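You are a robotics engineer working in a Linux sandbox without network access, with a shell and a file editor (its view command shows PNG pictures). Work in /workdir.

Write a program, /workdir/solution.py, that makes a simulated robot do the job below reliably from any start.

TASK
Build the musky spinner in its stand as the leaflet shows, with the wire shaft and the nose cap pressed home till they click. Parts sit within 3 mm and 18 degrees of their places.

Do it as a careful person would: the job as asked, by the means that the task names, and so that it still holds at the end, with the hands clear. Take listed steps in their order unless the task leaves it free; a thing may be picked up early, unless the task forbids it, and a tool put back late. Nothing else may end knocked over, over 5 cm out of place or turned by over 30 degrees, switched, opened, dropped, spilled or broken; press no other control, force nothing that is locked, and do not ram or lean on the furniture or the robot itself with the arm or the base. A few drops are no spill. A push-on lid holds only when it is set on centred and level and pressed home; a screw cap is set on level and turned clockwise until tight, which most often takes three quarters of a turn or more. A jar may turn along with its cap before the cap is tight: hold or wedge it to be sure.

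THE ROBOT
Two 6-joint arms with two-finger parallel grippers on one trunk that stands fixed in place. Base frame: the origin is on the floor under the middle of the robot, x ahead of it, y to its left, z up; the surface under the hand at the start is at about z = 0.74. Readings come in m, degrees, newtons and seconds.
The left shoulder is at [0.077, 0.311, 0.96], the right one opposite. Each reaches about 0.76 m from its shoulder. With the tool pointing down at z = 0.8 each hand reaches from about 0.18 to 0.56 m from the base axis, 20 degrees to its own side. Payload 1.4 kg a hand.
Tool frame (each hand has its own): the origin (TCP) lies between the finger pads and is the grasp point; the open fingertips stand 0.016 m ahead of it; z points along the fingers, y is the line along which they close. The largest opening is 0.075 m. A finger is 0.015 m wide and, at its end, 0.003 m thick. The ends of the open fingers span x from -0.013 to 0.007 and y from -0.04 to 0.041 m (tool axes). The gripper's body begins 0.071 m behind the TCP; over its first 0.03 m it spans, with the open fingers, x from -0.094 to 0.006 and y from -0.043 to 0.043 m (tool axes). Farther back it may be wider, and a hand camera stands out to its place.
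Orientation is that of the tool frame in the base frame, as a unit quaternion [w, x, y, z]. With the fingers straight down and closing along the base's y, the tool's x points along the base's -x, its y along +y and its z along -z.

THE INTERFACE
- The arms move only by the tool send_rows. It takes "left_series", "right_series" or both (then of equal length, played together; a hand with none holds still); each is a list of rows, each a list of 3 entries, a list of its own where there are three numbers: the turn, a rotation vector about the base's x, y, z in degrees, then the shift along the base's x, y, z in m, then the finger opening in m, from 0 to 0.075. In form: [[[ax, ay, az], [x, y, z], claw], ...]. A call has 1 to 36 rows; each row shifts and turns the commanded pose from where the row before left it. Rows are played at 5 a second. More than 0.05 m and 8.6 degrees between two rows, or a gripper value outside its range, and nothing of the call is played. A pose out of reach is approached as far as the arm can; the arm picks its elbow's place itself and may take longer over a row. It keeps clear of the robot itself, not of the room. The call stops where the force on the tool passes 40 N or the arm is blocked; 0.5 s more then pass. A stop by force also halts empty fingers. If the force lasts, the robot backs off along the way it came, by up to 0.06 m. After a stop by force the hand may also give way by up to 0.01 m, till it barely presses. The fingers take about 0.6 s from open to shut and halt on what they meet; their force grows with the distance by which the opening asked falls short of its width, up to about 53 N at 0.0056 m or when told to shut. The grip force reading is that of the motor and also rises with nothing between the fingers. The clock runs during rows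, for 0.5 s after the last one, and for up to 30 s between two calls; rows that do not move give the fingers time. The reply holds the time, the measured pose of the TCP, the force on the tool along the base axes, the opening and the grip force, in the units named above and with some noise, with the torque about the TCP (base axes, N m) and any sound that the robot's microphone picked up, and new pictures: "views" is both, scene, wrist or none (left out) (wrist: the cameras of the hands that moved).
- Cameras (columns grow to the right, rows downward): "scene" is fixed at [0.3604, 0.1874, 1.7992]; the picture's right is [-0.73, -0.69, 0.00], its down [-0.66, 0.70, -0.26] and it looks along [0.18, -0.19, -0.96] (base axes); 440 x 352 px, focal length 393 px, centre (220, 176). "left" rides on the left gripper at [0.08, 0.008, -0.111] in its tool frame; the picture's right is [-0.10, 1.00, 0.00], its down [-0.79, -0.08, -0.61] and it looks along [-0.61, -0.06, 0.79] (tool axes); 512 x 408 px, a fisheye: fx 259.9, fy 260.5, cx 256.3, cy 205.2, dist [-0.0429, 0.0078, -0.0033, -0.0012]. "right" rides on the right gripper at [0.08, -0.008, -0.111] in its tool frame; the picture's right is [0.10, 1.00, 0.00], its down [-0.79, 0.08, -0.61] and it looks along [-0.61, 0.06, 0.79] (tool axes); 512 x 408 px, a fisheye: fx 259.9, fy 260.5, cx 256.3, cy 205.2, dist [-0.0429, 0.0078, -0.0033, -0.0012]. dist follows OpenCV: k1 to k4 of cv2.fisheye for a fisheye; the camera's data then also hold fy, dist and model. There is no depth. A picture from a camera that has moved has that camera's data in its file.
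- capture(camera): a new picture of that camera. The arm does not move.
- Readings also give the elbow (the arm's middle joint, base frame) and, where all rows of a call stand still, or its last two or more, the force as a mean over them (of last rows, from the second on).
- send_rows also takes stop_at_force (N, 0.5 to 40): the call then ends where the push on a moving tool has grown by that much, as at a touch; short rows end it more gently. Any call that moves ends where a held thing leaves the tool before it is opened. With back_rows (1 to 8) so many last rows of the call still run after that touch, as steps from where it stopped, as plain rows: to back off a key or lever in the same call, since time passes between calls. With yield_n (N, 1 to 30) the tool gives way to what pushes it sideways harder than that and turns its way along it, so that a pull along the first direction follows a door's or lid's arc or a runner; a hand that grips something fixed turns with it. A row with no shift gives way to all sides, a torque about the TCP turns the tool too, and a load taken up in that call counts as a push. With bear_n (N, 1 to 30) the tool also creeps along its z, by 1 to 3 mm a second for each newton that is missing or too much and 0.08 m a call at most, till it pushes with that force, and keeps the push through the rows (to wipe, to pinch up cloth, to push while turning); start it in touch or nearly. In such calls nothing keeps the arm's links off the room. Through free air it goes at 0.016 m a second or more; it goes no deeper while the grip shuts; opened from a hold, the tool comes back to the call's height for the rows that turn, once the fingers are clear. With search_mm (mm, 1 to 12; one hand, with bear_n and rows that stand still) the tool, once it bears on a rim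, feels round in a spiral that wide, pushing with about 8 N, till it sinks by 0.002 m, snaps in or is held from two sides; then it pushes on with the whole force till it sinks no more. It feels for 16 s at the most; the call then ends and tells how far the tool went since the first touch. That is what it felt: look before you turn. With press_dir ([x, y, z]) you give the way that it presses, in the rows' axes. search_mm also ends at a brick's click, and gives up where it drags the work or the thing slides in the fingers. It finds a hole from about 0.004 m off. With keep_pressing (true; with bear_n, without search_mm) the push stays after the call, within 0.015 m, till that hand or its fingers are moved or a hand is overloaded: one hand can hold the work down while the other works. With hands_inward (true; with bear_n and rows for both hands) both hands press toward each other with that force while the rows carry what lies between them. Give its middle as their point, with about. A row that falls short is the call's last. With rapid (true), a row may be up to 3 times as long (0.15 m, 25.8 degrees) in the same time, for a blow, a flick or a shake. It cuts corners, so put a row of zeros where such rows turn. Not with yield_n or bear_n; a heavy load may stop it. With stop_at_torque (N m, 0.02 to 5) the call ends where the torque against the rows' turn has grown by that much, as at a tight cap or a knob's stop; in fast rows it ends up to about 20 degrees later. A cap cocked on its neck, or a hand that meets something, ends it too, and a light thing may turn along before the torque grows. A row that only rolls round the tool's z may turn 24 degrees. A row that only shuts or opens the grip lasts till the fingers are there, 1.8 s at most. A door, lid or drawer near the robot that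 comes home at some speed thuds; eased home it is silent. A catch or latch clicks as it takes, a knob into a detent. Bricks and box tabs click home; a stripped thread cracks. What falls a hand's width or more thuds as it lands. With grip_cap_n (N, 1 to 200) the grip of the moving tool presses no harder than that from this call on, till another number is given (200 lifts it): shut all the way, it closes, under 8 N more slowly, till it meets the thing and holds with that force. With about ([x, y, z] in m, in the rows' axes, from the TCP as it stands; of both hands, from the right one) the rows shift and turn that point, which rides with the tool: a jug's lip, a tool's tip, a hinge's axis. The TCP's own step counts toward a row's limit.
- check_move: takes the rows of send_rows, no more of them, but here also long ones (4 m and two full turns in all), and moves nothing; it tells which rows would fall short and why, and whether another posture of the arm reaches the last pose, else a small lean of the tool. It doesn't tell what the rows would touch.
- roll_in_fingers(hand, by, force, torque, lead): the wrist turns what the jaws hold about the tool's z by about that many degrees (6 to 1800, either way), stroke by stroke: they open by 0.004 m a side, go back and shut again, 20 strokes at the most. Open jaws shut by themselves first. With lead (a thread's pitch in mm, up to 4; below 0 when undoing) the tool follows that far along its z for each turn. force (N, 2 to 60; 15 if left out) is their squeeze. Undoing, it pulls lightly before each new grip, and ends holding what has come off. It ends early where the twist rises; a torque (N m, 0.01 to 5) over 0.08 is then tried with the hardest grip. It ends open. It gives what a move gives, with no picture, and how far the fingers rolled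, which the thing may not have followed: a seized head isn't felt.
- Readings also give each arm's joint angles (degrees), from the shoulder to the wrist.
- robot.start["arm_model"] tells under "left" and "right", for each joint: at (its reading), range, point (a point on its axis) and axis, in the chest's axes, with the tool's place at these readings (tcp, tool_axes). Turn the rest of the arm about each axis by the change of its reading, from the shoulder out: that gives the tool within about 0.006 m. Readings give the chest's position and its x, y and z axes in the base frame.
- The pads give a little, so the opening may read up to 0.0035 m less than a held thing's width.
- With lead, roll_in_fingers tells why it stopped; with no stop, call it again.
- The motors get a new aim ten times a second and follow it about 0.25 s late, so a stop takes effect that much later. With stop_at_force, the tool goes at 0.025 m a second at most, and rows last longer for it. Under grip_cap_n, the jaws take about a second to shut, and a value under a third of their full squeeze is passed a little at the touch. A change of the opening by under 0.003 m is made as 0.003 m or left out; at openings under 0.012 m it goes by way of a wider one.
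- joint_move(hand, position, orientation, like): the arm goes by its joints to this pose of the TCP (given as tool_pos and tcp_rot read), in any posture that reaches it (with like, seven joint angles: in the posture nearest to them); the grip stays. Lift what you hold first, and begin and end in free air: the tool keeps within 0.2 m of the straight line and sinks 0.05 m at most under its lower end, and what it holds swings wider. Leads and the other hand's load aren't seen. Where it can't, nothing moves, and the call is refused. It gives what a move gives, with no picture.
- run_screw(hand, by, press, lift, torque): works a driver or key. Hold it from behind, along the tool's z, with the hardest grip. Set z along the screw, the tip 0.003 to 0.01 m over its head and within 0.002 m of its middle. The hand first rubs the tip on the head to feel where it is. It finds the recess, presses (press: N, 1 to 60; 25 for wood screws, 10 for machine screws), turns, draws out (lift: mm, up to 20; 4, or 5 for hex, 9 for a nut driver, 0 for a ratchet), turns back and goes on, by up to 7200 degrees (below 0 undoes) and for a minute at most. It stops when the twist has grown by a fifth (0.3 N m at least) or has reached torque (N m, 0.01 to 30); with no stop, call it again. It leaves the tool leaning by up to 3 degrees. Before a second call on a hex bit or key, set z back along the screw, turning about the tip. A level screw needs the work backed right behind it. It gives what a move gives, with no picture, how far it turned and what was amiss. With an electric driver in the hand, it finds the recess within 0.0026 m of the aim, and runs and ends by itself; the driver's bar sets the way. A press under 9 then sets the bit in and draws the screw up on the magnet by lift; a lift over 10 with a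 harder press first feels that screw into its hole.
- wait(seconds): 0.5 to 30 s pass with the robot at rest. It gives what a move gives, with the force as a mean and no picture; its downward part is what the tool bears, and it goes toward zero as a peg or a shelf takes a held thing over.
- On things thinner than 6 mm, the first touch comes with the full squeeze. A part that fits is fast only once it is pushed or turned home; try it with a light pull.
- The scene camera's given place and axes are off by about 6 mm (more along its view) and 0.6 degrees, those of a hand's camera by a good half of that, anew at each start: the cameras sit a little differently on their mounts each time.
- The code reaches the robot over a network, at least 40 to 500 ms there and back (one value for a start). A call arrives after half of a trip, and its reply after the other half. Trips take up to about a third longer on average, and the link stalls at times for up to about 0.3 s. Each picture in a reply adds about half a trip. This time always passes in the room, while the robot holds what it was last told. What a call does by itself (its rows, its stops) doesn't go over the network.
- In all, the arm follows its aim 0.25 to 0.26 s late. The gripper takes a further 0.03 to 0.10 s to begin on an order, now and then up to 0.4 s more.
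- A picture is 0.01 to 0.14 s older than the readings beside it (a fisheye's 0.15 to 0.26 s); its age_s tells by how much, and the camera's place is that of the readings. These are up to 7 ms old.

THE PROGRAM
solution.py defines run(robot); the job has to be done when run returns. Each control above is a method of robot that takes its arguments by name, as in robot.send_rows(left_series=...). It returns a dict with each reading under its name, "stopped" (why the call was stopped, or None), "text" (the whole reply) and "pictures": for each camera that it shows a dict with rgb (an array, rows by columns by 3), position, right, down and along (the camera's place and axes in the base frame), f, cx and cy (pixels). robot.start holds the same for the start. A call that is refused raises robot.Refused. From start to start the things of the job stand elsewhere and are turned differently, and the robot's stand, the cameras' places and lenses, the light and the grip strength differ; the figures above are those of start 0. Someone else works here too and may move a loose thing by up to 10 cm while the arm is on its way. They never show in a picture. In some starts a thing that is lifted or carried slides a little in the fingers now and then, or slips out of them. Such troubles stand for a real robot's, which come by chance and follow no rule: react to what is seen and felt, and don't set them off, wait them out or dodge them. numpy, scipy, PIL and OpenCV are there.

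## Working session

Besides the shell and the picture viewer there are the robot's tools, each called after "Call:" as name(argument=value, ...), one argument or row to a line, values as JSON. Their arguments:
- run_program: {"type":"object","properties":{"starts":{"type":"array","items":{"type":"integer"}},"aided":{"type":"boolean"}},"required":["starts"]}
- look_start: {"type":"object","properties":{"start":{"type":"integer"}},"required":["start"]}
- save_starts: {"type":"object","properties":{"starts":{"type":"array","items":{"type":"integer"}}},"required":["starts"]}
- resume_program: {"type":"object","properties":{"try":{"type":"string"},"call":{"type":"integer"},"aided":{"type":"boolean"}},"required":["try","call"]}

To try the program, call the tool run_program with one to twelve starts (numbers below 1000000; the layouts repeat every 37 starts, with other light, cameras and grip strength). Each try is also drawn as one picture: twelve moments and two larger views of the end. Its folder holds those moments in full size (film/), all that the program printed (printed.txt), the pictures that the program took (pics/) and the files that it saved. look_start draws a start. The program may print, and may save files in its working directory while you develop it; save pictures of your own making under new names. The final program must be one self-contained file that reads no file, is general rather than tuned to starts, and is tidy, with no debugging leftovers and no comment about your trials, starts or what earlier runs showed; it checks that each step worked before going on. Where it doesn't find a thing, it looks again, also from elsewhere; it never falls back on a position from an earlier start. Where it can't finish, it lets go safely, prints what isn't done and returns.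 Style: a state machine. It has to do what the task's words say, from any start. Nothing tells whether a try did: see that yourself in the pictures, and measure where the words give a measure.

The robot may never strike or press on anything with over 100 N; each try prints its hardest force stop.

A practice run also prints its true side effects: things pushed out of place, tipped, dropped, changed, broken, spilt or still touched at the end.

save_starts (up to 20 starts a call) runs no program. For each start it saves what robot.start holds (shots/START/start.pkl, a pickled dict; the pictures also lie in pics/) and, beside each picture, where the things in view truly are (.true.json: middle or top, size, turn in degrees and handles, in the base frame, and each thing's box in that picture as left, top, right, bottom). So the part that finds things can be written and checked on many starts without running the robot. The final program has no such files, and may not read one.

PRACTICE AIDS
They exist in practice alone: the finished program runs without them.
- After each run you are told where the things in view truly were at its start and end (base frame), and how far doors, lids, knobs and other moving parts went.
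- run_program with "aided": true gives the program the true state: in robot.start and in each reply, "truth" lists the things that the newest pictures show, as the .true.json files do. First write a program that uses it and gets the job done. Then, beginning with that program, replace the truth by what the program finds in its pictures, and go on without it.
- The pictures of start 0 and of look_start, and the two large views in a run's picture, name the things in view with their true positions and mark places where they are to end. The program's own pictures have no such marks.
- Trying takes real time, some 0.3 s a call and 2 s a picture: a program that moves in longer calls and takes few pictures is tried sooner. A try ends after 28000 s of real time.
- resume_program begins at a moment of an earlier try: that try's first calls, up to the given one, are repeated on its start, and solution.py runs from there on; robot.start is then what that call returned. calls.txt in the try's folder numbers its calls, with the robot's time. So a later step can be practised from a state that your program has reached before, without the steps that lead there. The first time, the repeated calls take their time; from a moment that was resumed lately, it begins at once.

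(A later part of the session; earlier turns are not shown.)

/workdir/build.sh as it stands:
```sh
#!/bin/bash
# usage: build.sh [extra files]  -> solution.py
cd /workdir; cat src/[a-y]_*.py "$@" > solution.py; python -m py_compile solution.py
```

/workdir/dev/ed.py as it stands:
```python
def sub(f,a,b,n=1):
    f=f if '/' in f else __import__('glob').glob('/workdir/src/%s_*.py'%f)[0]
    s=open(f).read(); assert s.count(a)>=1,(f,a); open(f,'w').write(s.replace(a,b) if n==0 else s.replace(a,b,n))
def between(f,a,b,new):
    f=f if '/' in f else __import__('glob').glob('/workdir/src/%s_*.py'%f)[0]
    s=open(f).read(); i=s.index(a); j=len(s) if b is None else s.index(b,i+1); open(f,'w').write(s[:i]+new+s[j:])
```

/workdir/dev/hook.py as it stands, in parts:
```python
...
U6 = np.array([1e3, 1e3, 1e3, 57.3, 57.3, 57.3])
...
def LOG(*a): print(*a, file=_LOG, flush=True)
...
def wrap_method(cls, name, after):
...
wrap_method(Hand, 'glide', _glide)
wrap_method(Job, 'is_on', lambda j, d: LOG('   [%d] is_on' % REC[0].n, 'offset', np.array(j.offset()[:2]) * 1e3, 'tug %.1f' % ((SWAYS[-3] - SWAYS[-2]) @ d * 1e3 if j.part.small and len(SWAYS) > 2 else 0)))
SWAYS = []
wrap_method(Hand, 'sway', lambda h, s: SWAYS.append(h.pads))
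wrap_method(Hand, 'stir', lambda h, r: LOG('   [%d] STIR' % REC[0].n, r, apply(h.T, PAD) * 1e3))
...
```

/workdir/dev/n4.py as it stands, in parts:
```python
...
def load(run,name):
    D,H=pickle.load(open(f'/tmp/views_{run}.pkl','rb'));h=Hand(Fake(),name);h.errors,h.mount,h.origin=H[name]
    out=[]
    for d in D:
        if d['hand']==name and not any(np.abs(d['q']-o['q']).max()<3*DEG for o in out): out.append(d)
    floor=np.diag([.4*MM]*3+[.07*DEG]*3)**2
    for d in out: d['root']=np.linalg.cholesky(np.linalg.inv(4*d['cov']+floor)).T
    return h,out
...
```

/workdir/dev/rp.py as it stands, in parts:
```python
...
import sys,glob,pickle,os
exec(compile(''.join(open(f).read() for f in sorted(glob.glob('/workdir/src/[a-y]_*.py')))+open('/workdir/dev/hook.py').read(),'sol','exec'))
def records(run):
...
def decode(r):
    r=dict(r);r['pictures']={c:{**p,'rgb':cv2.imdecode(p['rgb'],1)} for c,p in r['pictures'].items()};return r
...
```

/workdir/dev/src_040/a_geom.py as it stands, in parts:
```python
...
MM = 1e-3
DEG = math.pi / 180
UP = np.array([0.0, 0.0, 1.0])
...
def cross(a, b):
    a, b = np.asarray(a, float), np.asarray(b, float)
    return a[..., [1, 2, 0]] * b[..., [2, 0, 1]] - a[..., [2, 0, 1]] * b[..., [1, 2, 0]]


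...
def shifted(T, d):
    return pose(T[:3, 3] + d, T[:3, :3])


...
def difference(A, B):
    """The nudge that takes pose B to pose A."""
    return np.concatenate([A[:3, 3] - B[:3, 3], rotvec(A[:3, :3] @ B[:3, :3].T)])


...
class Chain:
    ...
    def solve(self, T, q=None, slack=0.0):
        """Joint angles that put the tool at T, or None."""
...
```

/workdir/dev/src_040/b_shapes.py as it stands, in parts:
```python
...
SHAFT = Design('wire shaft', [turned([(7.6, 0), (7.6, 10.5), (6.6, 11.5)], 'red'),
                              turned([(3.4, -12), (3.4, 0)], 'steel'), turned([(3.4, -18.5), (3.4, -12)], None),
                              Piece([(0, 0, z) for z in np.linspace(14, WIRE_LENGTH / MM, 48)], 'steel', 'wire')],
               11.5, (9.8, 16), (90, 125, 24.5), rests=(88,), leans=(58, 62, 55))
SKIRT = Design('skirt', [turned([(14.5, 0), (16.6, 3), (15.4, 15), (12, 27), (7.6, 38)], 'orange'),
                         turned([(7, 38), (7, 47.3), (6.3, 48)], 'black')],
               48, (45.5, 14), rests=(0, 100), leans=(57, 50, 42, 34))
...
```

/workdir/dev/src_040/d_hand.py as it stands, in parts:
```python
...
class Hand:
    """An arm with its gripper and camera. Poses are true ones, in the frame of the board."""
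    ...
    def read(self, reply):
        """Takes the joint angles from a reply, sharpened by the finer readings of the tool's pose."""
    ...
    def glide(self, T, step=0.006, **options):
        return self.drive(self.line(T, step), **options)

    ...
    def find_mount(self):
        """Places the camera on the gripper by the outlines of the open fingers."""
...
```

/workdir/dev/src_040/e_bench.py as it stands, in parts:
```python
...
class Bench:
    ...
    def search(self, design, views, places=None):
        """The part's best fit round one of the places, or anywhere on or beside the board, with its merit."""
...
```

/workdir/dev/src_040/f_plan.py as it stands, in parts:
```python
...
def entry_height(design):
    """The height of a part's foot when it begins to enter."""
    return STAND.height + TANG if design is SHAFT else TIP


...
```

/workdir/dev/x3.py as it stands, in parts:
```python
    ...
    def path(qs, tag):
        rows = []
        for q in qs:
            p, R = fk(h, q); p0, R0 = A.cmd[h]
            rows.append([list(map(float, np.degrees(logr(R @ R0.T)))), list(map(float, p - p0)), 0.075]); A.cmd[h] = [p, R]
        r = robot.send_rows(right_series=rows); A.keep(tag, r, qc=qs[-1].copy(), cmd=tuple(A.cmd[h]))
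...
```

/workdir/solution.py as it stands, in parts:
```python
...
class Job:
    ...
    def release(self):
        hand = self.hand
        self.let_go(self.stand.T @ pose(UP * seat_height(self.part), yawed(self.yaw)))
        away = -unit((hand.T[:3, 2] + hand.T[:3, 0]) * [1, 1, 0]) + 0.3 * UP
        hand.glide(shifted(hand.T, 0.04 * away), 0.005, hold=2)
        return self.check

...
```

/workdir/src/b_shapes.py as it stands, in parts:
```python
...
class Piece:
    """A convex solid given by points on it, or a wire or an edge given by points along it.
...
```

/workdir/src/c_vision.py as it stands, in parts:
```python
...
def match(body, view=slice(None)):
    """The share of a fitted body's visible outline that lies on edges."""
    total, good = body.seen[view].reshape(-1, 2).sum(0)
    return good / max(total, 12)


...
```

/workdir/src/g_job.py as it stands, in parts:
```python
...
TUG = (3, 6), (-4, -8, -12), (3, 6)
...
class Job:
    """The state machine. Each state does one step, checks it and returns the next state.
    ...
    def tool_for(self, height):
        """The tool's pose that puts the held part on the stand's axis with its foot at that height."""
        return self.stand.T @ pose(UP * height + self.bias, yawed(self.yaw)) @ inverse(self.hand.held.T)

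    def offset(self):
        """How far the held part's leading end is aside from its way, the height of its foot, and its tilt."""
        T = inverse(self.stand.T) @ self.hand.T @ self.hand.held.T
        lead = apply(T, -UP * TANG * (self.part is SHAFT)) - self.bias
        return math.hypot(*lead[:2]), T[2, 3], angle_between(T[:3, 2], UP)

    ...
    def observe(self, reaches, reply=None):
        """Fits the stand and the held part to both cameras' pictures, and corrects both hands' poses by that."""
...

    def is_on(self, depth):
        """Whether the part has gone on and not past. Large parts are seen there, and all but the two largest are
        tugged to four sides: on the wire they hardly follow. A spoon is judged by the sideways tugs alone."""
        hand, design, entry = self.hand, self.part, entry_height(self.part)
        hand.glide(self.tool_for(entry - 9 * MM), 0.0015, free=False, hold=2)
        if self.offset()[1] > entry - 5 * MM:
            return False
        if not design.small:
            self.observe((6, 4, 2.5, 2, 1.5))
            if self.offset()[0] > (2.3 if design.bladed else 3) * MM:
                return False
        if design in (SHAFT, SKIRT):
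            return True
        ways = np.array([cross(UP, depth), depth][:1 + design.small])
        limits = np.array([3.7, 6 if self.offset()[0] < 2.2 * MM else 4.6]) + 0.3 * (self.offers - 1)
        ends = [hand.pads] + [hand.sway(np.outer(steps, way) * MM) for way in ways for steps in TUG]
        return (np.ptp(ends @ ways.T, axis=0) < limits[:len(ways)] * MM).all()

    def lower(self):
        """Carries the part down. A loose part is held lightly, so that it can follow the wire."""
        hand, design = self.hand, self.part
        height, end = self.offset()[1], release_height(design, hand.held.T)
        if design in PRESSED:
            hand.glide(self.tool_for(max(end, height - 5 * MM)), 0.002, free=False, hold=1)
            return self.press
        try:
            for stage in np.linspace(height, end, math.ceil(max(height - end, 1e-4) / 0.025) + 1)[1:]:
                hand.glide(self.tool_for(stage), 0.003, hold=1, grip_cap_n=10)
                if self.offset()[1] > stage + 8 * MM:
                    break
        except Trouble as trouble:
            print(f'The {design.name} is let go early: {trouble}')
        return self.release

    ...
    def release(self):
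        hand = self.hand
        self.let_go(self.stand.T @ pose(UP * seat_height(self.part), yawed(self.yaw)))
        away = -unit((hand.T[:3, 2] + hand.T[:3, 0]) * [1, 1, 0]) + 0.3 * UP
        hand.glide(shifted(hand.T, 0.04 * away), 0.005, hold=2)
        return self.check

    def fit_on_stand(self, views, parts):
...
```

```bash
cd /workdir/dev && cat > _e.py <<'EOF'
from ed import *
between('g','    def is_on(self, depth):','    def lower(self):','''    def is_on(self, depth):
        """Whether the part has gone on and not past: a large one is seen there, and a tugged one hardly follows."""
        hand, design, entry = self.hand, self.part, entry_height(self.part)
        hand.glide(self.tool_for(entry - 9 * MM), 0.0015, free=False, hold=2)
        if self.offset()[1] > entry - 5 * MM:
            return False
        if not design.small:
            self.observe((6, 4, 2.5, 2, 1.5))
            if self.offset()[0] > (2.3 if design.bladed else 3) * MM:
                return False
        if design in (SHAFT, SKIRT):
            return True
        across, leeway = cross(UP, depth), 0.3 * MM * (self.offers - 1)
        ways = (across, depth) if design.small else (across,)
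        limit = 6 * MM if self.offset()[0] < 2.2 * MM else 4.6 * MM
        ends = np.array([hand.pads] + [hand.sway(np.outer(steps, way) * MM) for way in ways for steps in TUG])
        return np.ptp(ends @ across) < 3.7 * MM + leeway and np.ptp(ends @ depth) < limit + leeway

''')
sub('g','''        hand.glide(shifted(hand.T, 0.04 * away), 0.005, hold=2)
        return self.check
''','''        for length in (0.04, 0.03, 0.02, 0.01):
            if hand.solve(shifted(hand.T, length * away), hand.q, 3 * DEG) is not None:
                hand.glide(shifted(hand.T, length * away), 0.005, hold=2)
                break
        return self.check
''')
s=open('/workdir/dev/hook.py').read()
a=s.index("wrap_method(Job, 'is_on'"); b=s.index("SWAYS = []")
s=s[:a]+'''_is_on = Job.is_on
def is_on(j, d):
    SWAYS[:] = []; on = _is_on(j, d); P = np.array(SWAYS or [UP])
    LOG('   [%d] is_on' % REC[0].n, bool(on), 'offset', np.array(j.offset()[:2]) * 1e3, 'side %.1f deep %.1f' % (np.ptp(P @ cross(UP, d)) * 1e3, np.ptp(P @ d) * 1e3)); return on
Job.is_on = is_on
if not hasattr(Piece, 'dark'): Piece.dark = False
'''+s[b:]
s=s.replace("wrap_method(Hand, 'sway', lambda h, s: SWAYS.append(h.pads))","""_sway = Hand.sway
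def sway(h, s):
    if not SWAYS: SWAYS.append(h.pads)
    SWAYS.append(_sway(h, s)); return SWAYS[-1]
Hand.sway = sway""")
open('/workdir/dev/hook.py','w').write(s)
EOF
python3 _e.py && cat > /tmp/t.py <<'EOF'
import sys; sys.path.insert(0,'/workdir/dev')
import rp; from rp import *
import glob
runs=[r.split('/')[-1] for r in sorted(glob.glob('/workdir/runs/040_*')+glob.glob('/workdir/runs/039_*'))]
G=rp.gripper
for run in runs:
    f=open(f'/workdir/runs/{run}/rec.pkl','rb'); L=[pickle.load(f) for _ in range(34)]
    out=[]
    for dark in (False,True):
        def gripper(o):
            P=G(o)
            for p in P: p.dark=p.dark and dark
            return P
        rp.gripper=gripper
        R=type('R',(),{'start':decode(L[0][2])})(); H={n:Hand(R,n) for n in ('left','right')}; res=[]
        for name,kw,r in L[1:]:
            r=decode(r)
            if name=='capture':
                h=H[kw['camera']]; h.robot=type('C',(),{'capture':lambda s,camera:r})(); ok=h.find_mount(); res.append((ok,h.mount,match(LAST[1][0])))
            elif name=='send_rows': H['left' if 'left_series' in kw else 'right'].read(r)
        out.append(res)
    print(run,[(bool(a[0]),bool(b[0]),np.abs(difference(a[1],b[1])*U6).max().round(2)) for a,b in zip(*out)])
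EOF
python3 /tmp/t.py 2>&1 | sed 's/np.float64//g'
```

```text
039_start16 [(True, True, (0.1)), (True, True, (0.01))]
039_start60 [(True, True, (0.04)), (True, True, (0.0))]
039_start61 [(True, True, (0.0)), (True, True, (0.0))]
039_start62 [(True, True, (0.0)), (True, True, (0.0))]
039_start63 [(True, True, (0.0)), (True, True, (0.0))]
039_start64 [(True, True, (0.01)), (True, True, (0.02))]
039_start66 [(True, True, (0.0)), (True, True, (0.0))]
039_start67 [(True, True, (0.0)), (True, True, (0.0))]
039_start69 [(True, True, (0.0)), (True, True, (0.0))]
039_start70 [(True, True, (0.0)), (True, True, (0.0))]
039_start72 [(True, True, (0.0)), (True, True, (0.0))]
039_start90 [(True, True, (0.01)), (True, True, (0.0))]
040_start102 [(True, True, (0.0)), (True, True, (0.2))]
040_start108 [(True, True, (0.01)), (True, True, (0.0))]
040_start110 [(True, True, (0.0)), (True, True, (0.01))]
040_start113 [(True, True, (0.0)), (True, True, (0.09))]
040_start127 [(True, True, (0.0)), (True, True, (0.0))]
040_start74 [(True, True, (0.02)), (True, True, (0.0))]
040_start75 [(True, True, (0.1)), (True, True, (0.03))]
040_start77 [(True, True, (0.0)), (True, True, (0.01))]
040_start85 [(True, True, (0.0)), (True, True, (0.0))]
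040_start91 [(True, True, (0.14)), (True, True, (0.0))]
040_start98 [(True, True, (0.02)), (True, True, (0.02))]
040_start99 [(True, True, (0.02)), (True, True, (0.0))]
```

```bash
cd /workdir && ./build.sh dev/hook.py && python3 -c "import ast;ast.parse(open('solution.py').read());print('ok')" && rm -rf dev/src_043 && cp -r src dev/src_043
```

```text
ok
```

Call:
run_program(
  starts=[115,79,86,93,142,112,149,145,164,128,147,139],
)

```text
start 115: the program ran to its end; ended at 1239 s after 569 calls; force stops 0; side effects: none; picture: runs/043_start115/film.png
truly, at the start (base frame, m): wire stand middle [0.493, 0.098, 0.78], turned 162.0 degrees; silicone skirt middle [0.487, 0.343, 0.773], turned -162.0 degrees; bullet weight middle [0.44, 0.22, 0.774], turned -89.0 degrees; glass bead middle [0.437, -0.04, 0.769], turned -89.0 degrees; brass body middle [0.459, 0.29, 0.776], turned -89.0 degrees; glass bead middle [0.439, -0.11, 0.769], turned -89.0 degrees; large twin spoon middle [0.522, -0.177, 0.775], turned 172.0 degrees; glass bead middle [0.507, -0.039, 0.769], turned -89.0 degrees; glass bead middle [0.509, -0.109, 0.769], turned -89.0 degrees; small twin spoon middle [0.614, 0.287, 0.761], turned -17.0 degrees; wire shaft middle [0.621, 0.219, 0.865], turned -89.0 degrees; nose cap middle [0.52, 0.232, 0.776], turned -89.0 degrees; teal t-shirt middle [0.526, 0.514, 0.779], its own corners (two of the hem, then the upper outer ends) [[0.521, 0.433, 0.746], [0.503, 0.509, 0.745], [0.624, 0.53, 0.745], [0.453, 0.453, 0.747]], the middle of its top edge [0.579, 0.605, 0.746], 17% lying open; folded teal t-shirt middle [0.532, -0.352, 0.792], turned -90.0 degrees; shallow basket middle [0.536, 0.505, 0.78], turned 0.0 degrees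; spinner kit board middle [0.534, 0.092, 0.77], turned -89.0 degrees
truly, at the end (base frame, m): wire stand middle [0.423, 0.04, 0.78], turned 153.0 degrees; silicone skirt middle [0.423, 0.039, 0.847], turned 149.0 degrees; bullet weight middle [0.423, 0.039, 0.882], turned -99.0 degrees; glass bead middle [0.422, 0.04, 0.899], turned -105.0 degrees; brass body middle [0.423, 0.039, 0.918], turned -106.0 degrees; glass bead middle [0.423, 0.039, 0.937], turned -48.0 degrees; large twin spoon middle [0.423, 0.04, 0.932], turned 92.0 degrees; glass bead middle [0.423, 0.039, 0.964], turned -76.0 degrees; glass bead middle [0.422, 0.04, 0.976], turned -72.0 degrees; small twin spoon middle [0.423, 0.039, 0.977], turned -87.0 degrees; wire shaft middle [0.423, 0.04, 0.903], turned -167.0 degrees; nose cap middle [0.423, 0.04, 1.015], turned -90.0 degrees; folded teal t-shirt middle [0.532, -0.352, 0.792], turned -90.0 degrees; folded teal t-shirt middle [0.536, -0.357, 0.771], turned -89.0 degrees; teal t-shirt middle [0.526, 0.514, 0.779], its own corners (two of the hem, then the upper outer ends) [[0.521, 0.433, 0.746], [0.503, 0.509, 0.745], [0.624, 0.53, 0.745], [0.453, 0.453, 0.747]], the middle of its top edge [0.579, 0.605, 0.746], 17% lying open; folded teal t-shirt middle [0.539, -0.353, 0.75], turned -91.0 degrees
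The spinner is built.

start 79: the program ran to its end; ended at 1399 s after 641 calls; force stops 0; side effects: none; picture: runs/043_start79/film.png
truly, at the start (base frame, m): wire stand middle [0.531, 0.079, 0.78], turned 13.0 degrees; silicone skirt middle [0.551, 0.258, 0.773], turned -78.0 degrees; bullet weight middle [0.461, 0.203, 0.774], turned -89.0 degrees; glass bead middle [0.456, -0.057, 0.769], turned -89.0 degrees; brass body middle [0.48, 0.273, 0.776], turned -89.0 degrees; glass bead middle [0.457, -0.127, 0.769], turned -89.0 degrees; large twin spoon middle [0.592, -0.113, 0.775], turned -28.0 degrees; glass bead middle [0.526, -0.056, 0.769], turned -89.0 degrees; glass bead middle [0.527, -0.126, 0.769], turned -89.0 degrees; small twin spoon middle [0.655, 0.139, 0.76], turned 23.0 degrees; wire shaft middle [0.641, 0.201, 0.865], turned -89.0 degrees; nose cap middle [0.541, 0.215, 0.776], turned -89.0 degrees; teal t-shirt middle [0.526, 0.514, 0.779], its own corners (two of the hem, then the upper outer ends) [[0.521, 0.434, 0.746], [0.503, 0.509, 0.745], [0.624, 0.531, 0.745], [0.453, 0.453, 0.747]], the middle of its top edge [0.579, 0.606, 0.746], 17% lying open; shallow basket middle [0.536, 0.505, 0.78], turned 0.0 degrees; folded teal t-shirt middle [0.532, -0.352, 0.792], turned -90.0 degrees; spinner kit board middle [0.553, 0.075, 0.77], turned -89.0 degrees
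truly, at the end (base frame, m): wire stand middle [0.44, 0.025, 0.78], turned 4.0 degrees; silicone skirt middle [0.44, 0.025, 0.847], turned -104.0 degrees; bullet weight middle [0.44, 0.024, 0.882], turned -153.0 degrees; glass bead middle [0.44, 0.024, 0.899], turned -57.0 degrees; brass body middle [0.44, 0.024, 0.918], turned -107.0 degrees; glass bead middle [0.44, 0.024, 0.937], turned -33.0 degrees; large twin spoon middle [0.44, 0.024, 0.932], turned 91.0 degrees; glass bead middle [0.44, 0.025, 0.964], turned -70.0 degrees; glass bead middle [0.44, 0.025, 0.976], turned -70.0 degrees; small twin spoon middle [0.441, 0.025, 0.977], turned -87.0 degrees; wire shaft middle [0.44, 0.025, 0.903], turned -99.0 degrees; nose cap middle [0.44, 0.025, 1.015], turned -91.0 degrees; folded teal t-shirt middle [0.532, -0.352, 0.792], turned -90.0 degrees; folded teal t-shirt middle [0.537, -0.357, 0.771], turned -89.0 degrees; folded teal t-shirt middle [0.539, -0.353, 0.75], turned -91.0 degrees; teal t-shirt middle [0.526, 0.514, 0.779], its own corners (two of the hem, then the upper outer ends) [[0.521, 0.434, 0.746], [0.503, 0.509, 0.745], [0.624, 0.531, 0.745], [0.453, 0.453, 0.747]], the middle of its top edge [0.579, 0.606, 0.746], 17% lying open
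The spinner is built.

start 86: the program ran to its end; ended at 1323 s after 601 calls; force stops 0; side effects: none; picture: runs/043_start86/film.png
truly, at the start (base frame, m): wire stand middle [0.535, 0.089, 0.78], turned -180.0 degrees; silicone skirt middle [0.542, 0.391, 0.773], turned -70.0 degrees; bullet weight middle [0.394, 0.256, 0.774], turned -88.0 degrees; glass bead middle [0.395, -0.005, 0.769], turned -88.0 degrees; brass body middle [0.411, 0.326, 0.776], turned -88.0 degrees; glass bead middle [0.398, -0.075, 0.769], turned -88.0 degrees; large twin spoon middle [0.612, -0.141, 0.759], turned -72.0 degrees; glass bead middle [0.468, -0.072, 0.769], turned -88.0 degrees; small twin spoon middle [0.511, -0.004, 0.76], turned 15.0 degrees; wire shaft middle [0.574, 0.258, 0.865], turned -88.0 degrees; nose cap middle [0.474, 0.269, 0.776], turned -88.0 degrees; folded teal t-shirt middle [0.482, -0.302, 0.792], turned -90.0 degrees; folded teal t-shirt middle [0.487, -0.307, 0.771], turned -89.0 degrees; folded teal t-shirt middle [0.489, -0.303, 0.75], turned -91.0 degrees; spinner kit board middle [0.49, 0.129, 0.77], turned -88.0 degrees
truly, at the end (base frame, m): wire stand middle [0.394, 0.077, 0.78], turned -175.0 degrees; silicone skirt middle [0.395, 0.078, 0.847], turned -121.0 degrees; bullet weight middle [0.395, 0.078, 0.882], turned -87.0 degrees; glass bead middle [0.394, 0.077, 0.899], turned -59.0 degrees; brass body middle [0.394, 0.077, 0.918], turned 178.0 degrees; glass bead middle [0.394, 0.078, 0.937], turned -38.0 degrees; large twin spoon middle [0.394, 0.077, 0.932], turned 93.0 degrees; glass bead middle [0.394, 0.078, 0.964], turned -66.0 degrees; glass bead middle [0.394, 0.077, 0.976], turned -49.0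 degrees; small twin spoon middle [0.394, 0.077, 0.977], turned -86.0 degrees; wire shaft middle [0.394, 0.077, 0.903], turned -119.0 degrees; nose cap middle [0.394, 0.077, 1.015], turned -88.0 degrees; folded teal t-shirt middle [0.482, -0.302, 0.792], turned -90.0 degrees; folded teal t-shirt middle [0.487, -0.307, 0.771], turned -89.0 degrees; folded teal t-shirt middle [0.489, -0.303, 0.75], turned -91.0 degrees; teal t-shirt middle [0.476, 0.564, 0.779], its own corners (two of the hem, then the upper outer ends) [[0.471, 0.483, 0.746], [0.453, 0.559, 0.745], [0.574, 0.581, 0.745], [0.403, 0.503, 0.747]], the middle of its top edge [0.529, 0.656, 0.746], 17% lying open
The spinner is built.

start 93: the program ran to its end; ended at 1466 s after 644 calls; force stops 0; side effects: none; picture: runs/043_start93/film.png
truly, at the start (base frame, m): wire stand middle [0.506, 0.075, 0.78], turned -88.0 degrees; silicone skirt middle [0.375, 0.25, 0.773], turned 150.0 degrees; bullet weight middle [0.401, 0.201, 0.774], turned -88.0 degrees; glass bead middle [0.402, -0.059, 0.769], turned -88.0 degrees; brass body middle [0.418, 0.272, 0.776], turned -88.0 degrees; glass bead middle [0.405, -0.129, 0.769], turned -88.0 degrees; large twin spoon middle [0.577, -0.109, 0.775], turned 3.0 degrees; glass bead middle [0.472, -0.056, 0.769], turned -88.0 degrees; glass bead middle [0.475, -0.126, 0.769], turned -88.0 degrees; small twin spoon middle [0.446, 0.022, 0.76], turned 12.0 degrees; wire shaft middle [0.581, 0.204, 0.865], turned -88.0 degrees; nose cap middle [0.48, 0.214, 0.776], turned -88.0 degrees; teal t-shirt middle [0.476, 0.514, 0.779], its own corners (two of the hem, then the upper outer ends) [[0.471, 0.433, 0.746], [0.453, 0.509, 0.745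], [0.574, 0.53, 0.745], [0.403, 0.453, 0.747]], the middle of its top edge [0.529, 0.605, 0.746], 17% lying open; shallow basket middle [0.486, 0.505, 0.78], turned 0.0 degrees; folded teal t-shirt middle [0.482, -0.352, 0.792], turned -90.0 degrees; folded teal t-shirt middle [0.486, -0.357, 0.771], turned -89.0 degrees
truly, at the end (base frame, m): wire stand middle [0.382, 0.024, 0.78], turned -86.0 degrees; silicone skirt middle [0.383, 0.024, 0.847], turned 142.0 degrees; bullet weight middle [0.382, 0.024, 0.882], turned -98.0 degrees; glass bead middle [0.382, 0.024, 0.899], turned -100.0 degrees; brass body middle [0.382, 0.023, 0.918], turned -106.0 degrees; glass bead middle [0.382, 0.023, 0.936], turned -37.0 degrees; large twin spoon middle [0.382, 0.023, 0.932], turned -87.0 degrees; glass bead middle [0.382, 0.024, 0.964], turned -75.0 degrees; glass bead middle [0.382, 0.023, 0.976], turned -57.0 degrees; small twin spoon middle [0.382, 0.023, 0.977], turned -85.0 degrees; wire shaft middle [0.382, 0.024, 0.903], turned -118.0 degrees; nose cap middle [0.382, 0.024, 1.015], turned -88.0 degrees; folded teal t-shirt middle [0.482, -0.352, 0.792], turned -90.0 degrees; folded teal t-shirt middle [0.486, -0.357, 0.771], turned -89.0 degrees; teal t-shirt middle [0.476, 0.514, 0.779], its own corners (two of the hem, then the upper outer ends) [[0.471, 0.433, 0.746], [0.453, 0.509, 0.745], [0.574, 0.53, 0.745], [0.403, 0.453, 0.747]], the middle of its top edge [0.529, 0.605, 0.746], 17% lying open; folded teal t-shirt middle [0.489, -0.353, 0.75], turned -91.0 degrees
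fetch: something is in the way of the left hand
fetch: something is in the way of the left hand
The spinner is built.

start 142: the program ran to its end; ended at 1233 s after 573 calls; force stops 0; side effects: none; picture: runs/043_start142/film.png
truly, at the start (base frame, m): wire stand middle [0.313, 0.112, 0.78], turned -139.0 degrees; silicone skirt middle [0.234, 0.258, 0.773], turned 115.0 degrees; bullet weight middle [0.301, 0.257, 0.774], turned -89.0 degrees; glass bead middle [0.298, -0.003, 0.769], turned -89.0 degrees; brass body middle [0.32, 0.327, 0.776], turned -89.0 degrees; glass bead middle [0.299, -0.073, 0.769], turned -89.0 degrees; large twin spoon middle [0.534, -0.058, 0.775], turned 108.0 degrees; glass bead middle [0.368, -0.002, 0.769], turned -89.0 degrees; glass bead middle [0.369, -0.072, 0.769], turned -89.0 degrees; small twin spoon middle [0.496, 0.3, 0.76], turned -98.0 degrees; wire shaft middle [0.482, 0.256, 0.865], turned -89.0 degrees; nose cap middle [0.381, 0.269, 0.776], turned -89.0 degrees; spinner kit board middle [0.395, 0.129, 0.77], turned -89.0 degrees; folded teal t-shirt middle [0.382, -0.302, 0.792], turned -90.0 degrees; folded teal t-shirt middle [0.387, -0.307, 0.771], turned -89.0 degrees; folded teal t-shirt middle [0.389, -0.303, 0.75], turned -91.0 degrees
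truly, at the end (base frame, m): wire stand middle [0.388, 0.071, 0.78], turned -139.0 degrees; silicone skirt middle [0.388, 0.071, 0.847], turned 74.0 degrees; bullet weight middle [0.388, 0.071, 0.882], turned -106.0 degrees; glass bead middle [0.388, 0.071, 0.899], turned -39.0 degrees; brass body middle [0.388, 0.071, 0.918], turned 166.0 degrees; glass bead middle [0.387, 0.071, 0.937], turned -61.0 degrees; large twin spoon middle [0.388, 0.071, 0.932], turned -87.0 degrees; glass bead middle [0.388, 0.071, 0.964], turned -63.0 degrees; glass bead middle [0.388, 0.071, 0.976], turned -77.0 degrees; small twin spoon middle [0.388, 0.071, 0.977], turned 93.0 degrees; wire shaft middle [0.388, 0.071, 0.903], turned -105.0 degrees; nose cap middle [0.388, 0.071, 1.015], turned -167.0 degrees; folded teal t-shirt middle [0.382, -0.302, 0.792], turned -90.0 degrees; folded teal t-shirt middle [0.387, -0.307, 0.771], turned -89.0 degrees; folded teal t-shirt middle [0.389, -0.303, 0.75], turned -91.0 degrees; teal t-shirt middle [0.376, 0.564, 0.779], its own corners (two of the hem, then the upper outer ends) [[0.371, 0.483, 0.746], [0.353, 0.559, 0.745], [0.474, 0.581, 0.745], [0.303, 0.503, 0.747]], the middle of its top edge [0.429, 0.656, 0.746], 17% lying open
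The spinner is built.

start 112: the program ran to its end; ended at 1343 s after 598 calls; force stops 0; side effects: none; picture: runs/043_start112/film.png
truly, at the start (base frame, m): wire stand middle [0.476, -0.031, 0.78], turned 92.0 degrees; silicone skirt middle [0.446, 0.266, 0.773], turned -154.0 degrees; bullet weight middle [0.396, 0.154, 0.774], turned -91.0 degrees; glass bead middle [0.38, -0.106, 0.769], turned -91.0 degrees; brass body middle [0.418, 0.223, 0.776], turned -91.0 degrees; glass bead middle [0.378, -0.176, 0.769], turned -91.0 degrees; large twin spoon middle [0.587, -0.205, 0.775], turned -117.0 degrees; glass bead middle [0.45, -0.107, 0.769], turned -91.0 degrees; glass bead middle [0.448, -0.177, 0.769], turned -91.0 degrees; small twin spoon middle [0.419, 0.152, 0.76], turned -171.0 degrees; wire shaft middle [0.576, 0.145, 0.865], turned -91.0 degrees; nose cap middle [0.476, 0.162, 0.776], turned -91.0 degrees; teal t-shirt middle [0.476, 0.464, 0.779], its own corners (two of the hem, then the upper outer ends) [[0.471, 0.383, 0.746], [0.453, 0.459, 0.745], [0.574, 0.481, 0.745], [0.403, 0.403, 0.747]], the middle of its top edge [0.529, 0.556, 0.746], 17% lying open; shallow basket middle [0.486, 0.455, 0.78], turned 0.0 degrees; spinner kit board middle [0.483, 0.022, 0.77], turned -91.0 degrees; folded teal t-shirt middle [0.482, -0.402, 0.792], turned -90.0 degrees
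truly, at the end (base frame, m): wire stand middle [0.393, 0.007, 0.78], turned 86.0 degrees; silicone skirt middle [0.393, 0.007, 0.847], turned 161.0 degrees; bullet weight middle [0.393, 0.007, 0.882], turned -106.0 degrees; glass bead middle [0.394, 0.007, 0.899], turned -81.0 degrees; brass body middle [0.393, 0.007, 0.918], turned -145.0 degrees; glass bead middle [0.393, 0.007, 0.937], turned -14.0 degrees; large twin spoon middle [0.393, 0.007, 0.932], turned -92.0 degrees; glass bead middle [0.394, 0.008, 0.964], turned -53.0 degrees; glass bead middle [0.393, 0.007, 0.976], turned -29.0 degrees; small twin spoon middle [0.393, 0.007, 0.977], turned 90.0 degrees; nose cap middle [0.393, 0.007, 1.015], turned -92.0 degrees; folded teal t-shirt middle [0.482, -0.402, 0.792], turned -90.0 degrees; folded teal t-shirt middle [0.487, -0.407, 0.771], turned -89.0 degrees; teal t-shirt middle [0.476, 0.464, 0.779], its own corners (two of the hem, then the upper outer ends) [[0.471, 0.383, 0.746], [0.453, 0.459, 0.745], [0.574, 0.481, 0.745], [0.403, 0.403, 0.747]], the middle of its top edge [0.529, 0.556, 0.746], 17% lying open; folded teal t-shirt middle [0.489, -0.403, 0.75], turned -91.0 degrees; shallow basket middle [0.486, 0.455, 0.78], turned 0.0 degrees
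The spinner is built.

start 149: the program ran to its end; ended at 1308 s after 635 calls; force stops 0; side effects: none; picture: runs/043_start149/film.png
truly, at the start (base frame, m): wire stand middle [0.476, -0.031, 0.78], turned 92.0 degrees; silicone skirt middle [0.446, 0.266, 0.773], turned -154.0 degrees; bullet weight middle [0.396, 0.154, 0.774], turned -91.0 degrees; glass bead middle [0.38, -0.106, 0.769], turned -91.0 degrees; brass body middle [0.418, 0.223, 0.776], turned -91.0 degrees; glass bead middle [0.378, -0.176, 0.769], turned -91.0 degrees; large twin spoon middle [0.587, -0.205, 0.775], turned -117.0 degrees; glass bead middle [0.45, -0.108, 0.769], turned -91.0 degrees; glass bead middle [0.448, -0.178, 0.769], turned -91.0 degrees; small twin spoon middle [0.419, 0.152, 0.76], turned -171.0 degrees; wire shaft middle [0.576, 0.144, 0.865], turned -91.0 degrees; nose cap middle [0.476, 0.162, 0.776], turned -91.0 degrees; spinner kit board middle [0.483, 0.022, 0.77], turned -91.0 degrees; folded teal t-shirt middle [0.482, -0.402, 0.792], turned -90.0 degrees; folded teal t-shirt middle [0.486, -0.407, 0.771], turned -89.0 degrees; folded teal t-shirt middle [0.489, -0.403, 0.75], turned -91.0 degrees
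truly, at the end (base frame, m): wire stand middle [0.392, 0.006, 0.78], turned 86.0 degrees; silicone skirt middle [0.393, 0.007, 0.847], turned 161.0 degrees; bullet weight middle [0.392, 0.006, 0.882], turned -107.0 degrees; glass bead middle [0.393, 0.006, 0.899], turned -84.0 degrees; brass body middle [0.392, 0.007, 0.918], turned -156.0 degrees; glass bead middle [0.393, 0.006, 0.937], turned -80.0 degrees; large twin spoon middle [0.392, 0.006, 0.932], turned -92.0 degrees; glass bead middle [0.392, 0.006, 0.964], turned -90.0 degrees; glass bead middle [0.392, 0.006, 0.976], turned -41.0 degrees; small twin spoon middle [0.393, 0.006, 0.977], turned 89.0 degrees; wire shaft middle [0.392, 0.006, 0.903], turned 177.0 degrees; nose cap middle [0.392, 0.006, 1.015], turned -91.0 degrees; folded teal t-shirt middle [0.482, -0.402, 0.792], turned -90.0 degrees; folded teal t-shirt middle [0.486, -0.407, 0.771], turned -89.0 degrees; teal t-shirt middle [0.476, 0.464, 0.779], its own corners (two of the hem, then the upper outer ends) [[0.471, 0.383, 0.746], [0.453, 0.459, 0.745], [0.574, 0.48, 0.745], [0.403, 0.403, 0.747]], the middle of its top edge [0.529, 0.555, 0.746], 17% lying open; folded teal t-shirt middle [0.489, -0.403, 0.75], turned -91.0 degrees
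The spinner is built.

start 145: the program ran to its end; ended at 1368 s after 585 calls; force stops 0; side effects: none; picture: runs/043_start145/film.png
truly, at the start (base frame, m): wire stand middle [0.484, -0.021, 0.78], turned -28.0 degrees; silicone skirt middle [0.586, 0.211, 0.773], turned -132.0 degrees; bullet weight middle [0.457, 0.124, 0.774], turned -91.0 degrees; glass bead middle [0.444, -0.136, 0.769], turned -91.0 degrees; brass body middle [0.478, 0.194, 0.776], turned -91.0 degrees; glass bead middle [0.444, -0.205, 0.769], turned -68.0 degrees; large twin spoon middle [0.431, -0.223, 0.764], turned 96.0 degrees; glass bead middle [0.514, -0.136, 0.769], turned -91.0 degrees; glass bead middle [0.513, -0.206, 0.769], turned -91.0 degrees; small twin spoon middle [0.708, -0.017, 0.756], turned 7.0 degrees; wire shaft middle [0.637, 0.117, 0.865], turned -91.0 degrees; nose cap middle [0.537, 0.133, 0.776], turned -91.0 degrees; teal t-shirt middle [0.526, 0.414, 0.779], its own corners (two of the hem, then the upper outer ends) [[0.521, 0.333, 0.746], [0.503, 0.409, 0.745], [0.624, 0.43, 0.745], [0.453, 0.353, 0.747]], the middle of its top edge [0.579, 0.505, 0.746], 17% lying open; shallow basket middle [0.536, 0.405, 0.78], turned 0.0 degrees; spinner kit board middle [0.546, -0.007, 0.77], turned -91.0 degrees; folded teal t-shirt middle [0.532, -0.452, 0.792], turned -90.0 degrees
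truly, at the end (base frame, m): wire stand middle [0.483, -0.021, 0.78], turned -28.0 degrees; silicone skirt middle [0.484, -0.021, 0.847], turned -156.0 degrees; bullet weight middle [0.483, -0.021, 0.882], turned -153.0 degrees; glass bead middle [0.483, -0.021, 0.899], turned -50.0 degrees; brass body middle [0.483, -0.021, 0.918], turned -113.0 degrees; glass bead middle [0.483, -0.021, 0.937], turned -71.0 degrees; large twin spoon middle [0.483, -0.021, 0.932], turned 90.0 degrees; glass bead middle [0.483, -0.021, 0.964], turned -99.0 degrees; glass bead middle [0.483, -0.022, 0.976], turned -37.0 degrees; small twin spoon middle [0.483, -0.021, 0.977], turned 98.0 degrees; wire shaft middle [0.483, -0.021, 0.903], turned -120.0 degrees; nose cap middle [0.483, -0.021, 1.015], turned -82.0 degrees; folded teal t-shirt middle [0.532, -0.452, 0.792], turned -90.0 degrees; teal t-shirt middle [0.526, 0.414, 0.779], its own corners (two of the hem, then the upper outer ends) [[0.521, 0.333, 0.746], [0.503, 0.409, 0.745], [0.624, 0.43, 0.745], [0.453, 0.353, 0.747]], the middle of its top edge [0.579, 0.505, 0.746], 17% lying open; folded teal t-shirt middle [0.536, -0.457, 0.771], turned -89.0 degrees; shallow basket middle [0.536, 0.405, 0.78], turned 0.0 degrees
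The spinner is built.

start 164: the program ran to its end; ended at 1493 s after 675 calls; force stops 0; side effects: none; picture: runs/043_start164/film.png
truly, at the start (base frame, m): wire stand middle [0.481, -0.046, 0.78], turned 127.0 degrees; silicone skirt middle [0.394, 0.134, 0.773], turned -70.0 degrees; bullet weight middle [0.456, 0.099, 0.774], turned -88.0 degrees; glass bead middle [0.454, -0.161, 0.769], turned -88.0 degrees; brass body middle [0.473, 0.17, 0.776], turned -88.0 degrees; glass bead middle [0.457, -0.231, 0.769], turned -88.0 degrees; large twin spoon middle [0.406, -0.201, 0.775], turned -105.0 degrees; glass bead middle [0.524, -0.159, 0.769], turned -88.0 degrees; glass bead middle [0.527, -0.228, 0.769], turned -88.0 degrees; small twin spoon middle [0.732, -0.008, 0.753], turned -51.0 degrees; wire shaft middle [0.636, 0.1, 0.865], turned -88.0 degrees; nose cap middle [0.535, 0.112, 0.776], turned -88.0 degrees; teal t-shirt middle [0.526, 0.414, 0.779], its own corners (two of the hem, then the upper outer ends) [[0.521, 0.333, 0.746], [0.503, 0.409, 0.745], [0.624, 0.43, 0.745], [0.453, 0.353, 0.747]], the middle of its top edge [0.579, 0.505, 0.746], 17% lying open; folded teal t-shirt middle [0.532, -0.452, 0.792], turned -90.0 degrees; shallow basket middle [0.536, 0.405, 0.78], turned 0.0 degrees; folded teal t-shirt middle [0.536, -0.457, 0.771], turned -89.0 degrees
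truly, at the end (base frame, m): wire stand middle [0.435, 0.001, 0.78], turned 134.0 degrees; silicone skirt middle [0.435, 0.002, 0.847], turned -73.0 degrees; bullet weight middle [0.435, 0.002, 0.882], turned -71.0 degrees; glass bead middle [0.435, 0.002, 0.899], turned -26.0 degrees; brass body middle [0.434, 0.002, 0.918], turned -138.0 degrees; glass bead middle [0.434, 0.001, 0.937], turned -163.0 degrees; large twin spoon middle [0.435, 0.001, 0.932], turned -88.0 degrees; glass bead middle [0.435, 0.002, 0.964], turned -59.0 degrees; glass bead middle [0.434, 0.001, 0.976], turned -31.0 degrees; small twin spoon middle [0.435, 0.001, 0.977], turned -86.0 degrees; wire shaft middle [0.435, 0.001, 0.903], turned -101.0 degrees; nose cap middle [0.435, 0.001, 1.015], turned -90.0 degrees; teal t-shirt middle [0.526, 0.414, 0.779], its own corners (two of the hem, then the upper outer ends) [[0.521, 0.333, 0.746], [0.503, 0.409, 0.745], [0.624, 0.43, 0.745], [0.453, 0.353, 0.747]], the middle of its top edge [0.579, 0.505, 0.746], 17% lying open; folded teal t-shirt middle [0.532, -0.452, 0.792], turned -90.0 degrees; shallow basket middle [0.536, 0.405, 0.78], turned 0.0 degrees; folded teal t-shirt middle [0.536, -0.457, 0.771], turned -89.0 degrees
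choose: the large twin spoon is not where it was
The spinner is built.

start 128: the program ran to its end; ended at 1268 s after 578 calls; force stops 0; side effects: none; picture: runs/043_start128/film.png
truly, at the start (base frame, m): wire stand middle [0.55, 0.156, 0.78], turned -153.0 degrees; silicone skirt middle [0.474, 0.324, 0.773], turned -98.0 degrees; bullet weight middle [0.388, 0.265, 0.774], turned -89.0 degrees; glass bead middle [0.381, 0.005, 0.769], turned -89.0 degrees; brass body middle [0.408, 0.335, 0.776], turned -89.0 degrees; glass bead middle [0.382, -0.065, 0.769], turned -89.0 degrees; large twin spoon middle [0.352, 0.18, 0.775], turned 163.0 degrees; glass bead middle [0.451, 0.006, 0.769], turned -89.0 degrees; glass bead middle [0.452, -0.064, 0.769], turned -89.0 degrees; small twin spoon middle [0.662, 0.284, 0.755], turned 62.0 degrees; wire shaft middle [0.568, 0.262, 0.865], turned -89.0 degrees; nose cap middle [0.468, 0.276, 0.776], turned -89.0 degrees; folded teal t-shirt middle [0.482, -0.302, 0.792], turned -90.0 degrees; folded teal t-shirt middle [0.487, -0.307, 0.771], turned -89.0 degrees; folded teal t-shirt middle [0.489, -0.303, 0.75], turned -91.0 degrees; spinner kit board middle [0.48, 0.136, 0.77], turned -89.0 degrees
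truly, at the end (base frame, m): wire stand middle [0.399, 0.077, 0.78], turned -153.0 degrees; silicone skirt middle [0.398, 0.077, 0.847], turned -100.0 degrees; bullet weight middle [0.399, 0.077, 0.882], turned -106.0 degrees; glass bead middle [0.398, 0.077, 0.899], turned -66.0 degrees; brass body middle [0.398, 0.077, 0.918], turned -170.0 degrees; glass bead middle [0.398, 0.077, 0.937], turned -82.0 degrees; large twin spoon middle [0.398, 0.077, 0.932], turned -89.0 degrees; glass bead middle [0.398, 0.077, 0.964], turned -90.0 degrees; glass bead middle [0.398, 0.077, 0.976], turned -61.0 degrees; small twin spoon middle [0.398, 0.077, 0.977], turned -87.0 degrees; wire shaft middle [0.399, 0.077, 0.903], turned -120.0 degrees; nose cap middle [0.399, 0.077, 1.015], turned -91.0 degrees; folded teal t-shirt middle [0.482, -0.302, 0.792], turned -90.0 degrees; folded teal t-shirt middle [0.487, -0.307, 0.771], turned -89.0 degrees; folded teal t-shirt middle [0.489, -0.303, 0.75], turned -91.0 degrees; teal t-shirt middle [0.476, 0.564, 0.779], its own corners (two of the hem, then the upper outer ends) [[0.471, 0.483, 0.746], [0.453, 0.559, 0.745], [0.574, 0.581, 0.745], [0.403, 0.503, 0.747]], the middle of its top edge [0.529, 0.656, 0.746], 17% lying open
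choose: the small twin spoon is not where it was
The spinner is built.

start 147: the program ran to its end; ended at 1359 s after 581 calls; force stops 0; side effects: none; picture: runs/043_start147/film.png
truly, at the start (base frame, m): wire stand middle [0.54, 0.122, 0.78], turned -8.0 degrees; silicone skirt middle [0.429, 0.288, 0.773], turned 58.0 degrees; bullet weight middle [0.459, 0.219, 0.774], turned -92.0 degrees; glass bead middle [0.44, -0.041, 0.769], turned -92.0 degrees; brass body middle [0.481, 0.288, 0.776], turned -92.0 degrees; glass bead middle [0.438, -0.111, 0.769], turned -92.0 degrees; large twin spoon middle [0.533, -0.2, 0.757], turned -135.0 degrees; glass bead middle [0.51, -0.043, 0.769], turned -92.0 degrees; glass bead middle [0.508, -0.113, 0.769], turned -92.0 degrees; small twin spoon middle [0.553, 0.008, 0.76], turned 44.0 degrees; wire shaft middle [0.638, 0.208, 0.865], turned -92.0 degrees; nose cap middle [0.539, 0.226, 0.776], turned -92.0 degrees; teal t-shirt middle [0.526, 0.514, 0.779], its own corners (two of the hem, then the upper outer ends) [[0.521, 0.434, 0.746], [0.503, 0.509, 0.745], [0.624, 0.531, 0.745], [0.453, 0.453, 0.747]], the middle of its top edge [0.579, 0.606, 0.746], 17% lying open; folded teal t-shirt middle [0.532, -0.352, 0.792], turned -90.0 degrees; folded teal t-shirt middle [0.537, -0.357, 0.771], turned -89.0 degrees; shallow basket middle [0.536, 0.505, 0.78], turned 0.0 degrees
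truly, at the end (base frame, m): wire stand middle [0.43, 0.04, 0.78], turned 0.0 degrees; silicone skirt middle [0.429, 0.04, 0.847], turned 58.0 degrees; bullet weight middle [0.43, 0.04, 0.882], turned -144.0 degrees; glass bead middle [0.43, 0.04, 0.899], turned -54.0 degrees; brass body middle [0.43, 0.041, 0.918], turned -100.0 degrees; glass bead middle [0.429, 0.041, 0.936], turned -42.0 degrees; large twin spoon middle [0.43, 0.041, 0.932], turned -92.0 degrees; glass bead middle [0.43, 0.04, 0.964], turned -70.0 degrees; glass bead middle [0.429, 0.04, 0.976], turned -51.0 degrees; small twin spoon middle [0.43, 0.04, 0.977], turned -92.0 degrees; wire shaft middle [0.43, 0.04, 0.903], turned -103.0 degrees; nose cap middle [0.43, 0.04, 1.015], turned -83.0 degrees; folded teal t-shirt middle [0.532, -0.352, 0.792], turned -90.0 degrees; folded teal t-shirt middle [0.537, -0.357, 0.771], turned -89.0 degrees; folded teal t-shirt middle [0.539, -0.353, 0.75], turned -91.0 degrees; teal t-shirt middle [0.526, 0.514, 0.779], its own corners (two of the hem, then the upper outer ends) [[0.521, 0.434, 0.746], [0.503, 0.509, 0.745], [0.624, 0.531, 0.745], [0.453, 0.453, 0.747]], the middle of its top edge [0.579, 0.606, 0.746], 17% lying open
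The spinner is built.

start 139: the program ran to its end; ended at 1497 s after 606 calls; force stops 0; side effects: none; picture: runs/043_start139/film.png
truly, at the start (base frame, m): wire stand middle [0.475, 0.104, 0.78], turned -48.0 degrees; silicone skirt middle [0.63, 0.346, 0.773], turned -131.0 degrees; bullet weight middle [0.395, 0.257, 0.774], turned -90.0 degrees; glass bead middle [0.385, -0.003, 0.769], turned -90.0 degrees; brass body middle [0.415, 0.327, 0.776], turned -90.0 degrees; glass bead middle [0.385, -0.073, 0.769], turned -90.0 degrees; large twin spoon middle [0.534, -0.149, 0.759], turned -101.0 degrees; glass bead middle [0.455, -0.003, 0.769], turned -90.0 degrees; glass bead middle [0.455, -0.073, 0.769], turned -90.0 degrees; small twin spoon middle [0.473, -0.042, 0.76], turned 81.0 degrees; wire shaft middle [0.575, 0.252, 0.865], turned -90.0 degrees; nose cap middle [0.475, 0.267, 0.776], turned -90.0 degrees; folded teal t-shirt middle [0.482, -0.302, 0.792], turned -90.0 degrees; folded teal t-shirt middle [0.486, -0.307, 0.771], turned -89.0 degrees; teal t-shirt middle [0.476, 0.564, 0.779], its own corners (two of the hem, then the upper outer ends) [[0.471, 0.483, 0.746], [0.453, 0.559, 0.745], [0.574, 0.58, 0.745], [0.403, 0.503, 0.747]], the middle of its top edge [0.529, 0.655, 0.746], 17% lying open; folded teal t-shirt middle [0.489, -0.303, 0.75], turned -91.0 degrees
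truly, at the end (base frame, m): wire stand middle [0.401, 0.072, 0.78], turned -43.0 degrees; silicone skirt middle [0.401, 0.072, 0.847], turned -156.0 degrees; bullet weight middle [0.401, 0.073, 0.882], turned -105.0 degrees; glass bead middle [0.401, 0.073, 0.899], turned -67.0 degrees; brass body middle [0.401, 0.073, 0.918], turned 176.0 degrees; glass bead middle [0.401, 0.073, 0.937], turned -92.0 degrees; large twin spoon middle [0.401, 0.073, 0.932], turned -90.0 degrees; glass bead middle [0.401, 0.072, 0.964], turned -79.0 degrees; glass bead middle [0.401, 0.073, 0.976], turned -62.0 degrees; small twin spoon middle [0.401, 0.072, 0.977], turned -88.0 degrees; wire shaft middle [0.401, 0.072, 0.903], turned -121.0 degrees; nose cap middle [0.401, 0.072, 1.015], turned -84.0 degrees; folded teal t-shirt middle [0.482, -0.302, 0.792], turned -90.0 degrees; folded teal t-shirt middle [0.486, -0.307, 0.771], turned -89.0 degrees; folded teal t-shirt middle [0.489, -0.303, 0.75], turned -91.0 degrees; teal t-shirt middle [0.476, 0.564, 0.779], its own corners (two of the hem, then the upper outer ends) [[0.471, 0.483, 0.746], [0.453, 0.559, 0.745], [0.574, 0.58, 0.745], [0.403, 0.503, 0.747]], the middle of its top edge [0.529, 0.655, 0.746], 17% lying open
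The spinner is built.
```

```bash
cd /workdir && python3 - <<'EOF'
import glob,re,collections,numpy as np
D=collections.defaultdict(list); F=[]
for f in sorted(glob.glob('runs/043_*/log.txt')):
    part=None
    for l in open(f):
        m=re.match(r'\[(\d+)\] t=\S+ cpu=\S+ fetch (.*) (left|right)( SHIFT)? lean (\d+)',l)
        if m: part=m[2].strip(); lean=int(m[5]); hand=m[3]
        m=re.search(r'\[(\d+)\] is_on (\w+) offset \[\s*([\d.-]+)\s+([\d.-]+)\s*\] side ([\d.]+) deep ([\d.]+)',l)
        if m:
            if m[2]=='True': D[part.split()[-1]].append([float(m[k]) for k in (3,5,6)])
            else: F.append((f.split('/')[1][9:],m[1],part,hand,lean,m[3],m[4],m[5],m[6]))
        if 'TROUBLE' in l: print(f.split('/')[1],part,l.strip())
for k,v in D.items(): v=np.array(v); print(k,len(v),'aside',np.percentile(v[:,0],[50,90,100]).round(1),'side',np.percentile(v[:,1],[50,90,100]).round(1),'deep',np.percentile(v[:,2],[50,90,100]).round(1))
for x in F: print(x)
EOF
grep -h -i "hardest\|force stop" runs/043_*/printed.txt | head -3; ls runs/043_start93
```

```text
043_start128 second red bead [456] TROUBLE the small twin spoon is not where it was
043_start164 green bead [355] TROUBLE the large twin spoon is not where it was
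043_start93 large twin spoon [391] TROUBLE something is in the way of the left hand
043_start93 large twin spoon [406] TROUBLE something is in the way of the left hand
shaft 12 aside [1.1 1.9 2.6] side [0. 0. 0.] deep [0. 0. 0.]
skirt 12 aside [0.4 0.9 2.2] side [0. 0. 0.] deep [0. 0. 0.]
weight 12 aside [1.4 2.2 2.3] side [3.  3.3 3.3] deep [3.6 5.3 5.6]
bead 48 aside [1.  1.7 3. ] side [2.8 3.3 3.6] deep [3.1 3.5 3.7]
body 12 aside [0.7 1.2 1.8] side [3.  3.4 3.4] deep [3.4 3.8 4. ]
spoon 24 aside [0.8 1.5 2. ] side [2.7 3.1 3.2] deep [1.1 1.8 2. ]
cap 12 aside [0.8 1.4 1.5] side [2.4 2.7 2.8] deep [3.4 4.2 5.1]
('149', '150', 'skirt', 'left', 57, '0.98', '260.1', '0.0', '0.0')
('79', '188', 'bullet weight', 'left', 57, '0.95', '252.35', '3.8', '4.0')
('79', '398', 'large twin spoon', 'left', 82, '1.37', '258.58', '0.0', '0.0')
('79', '606', 'nose cap', 'left', 50, '3.72', '254.37', '4.5', '3.5')
calls.txt
film
film.png
fits
log.txt
pics
printed.txt
rec.pkl
solution.py
states
```

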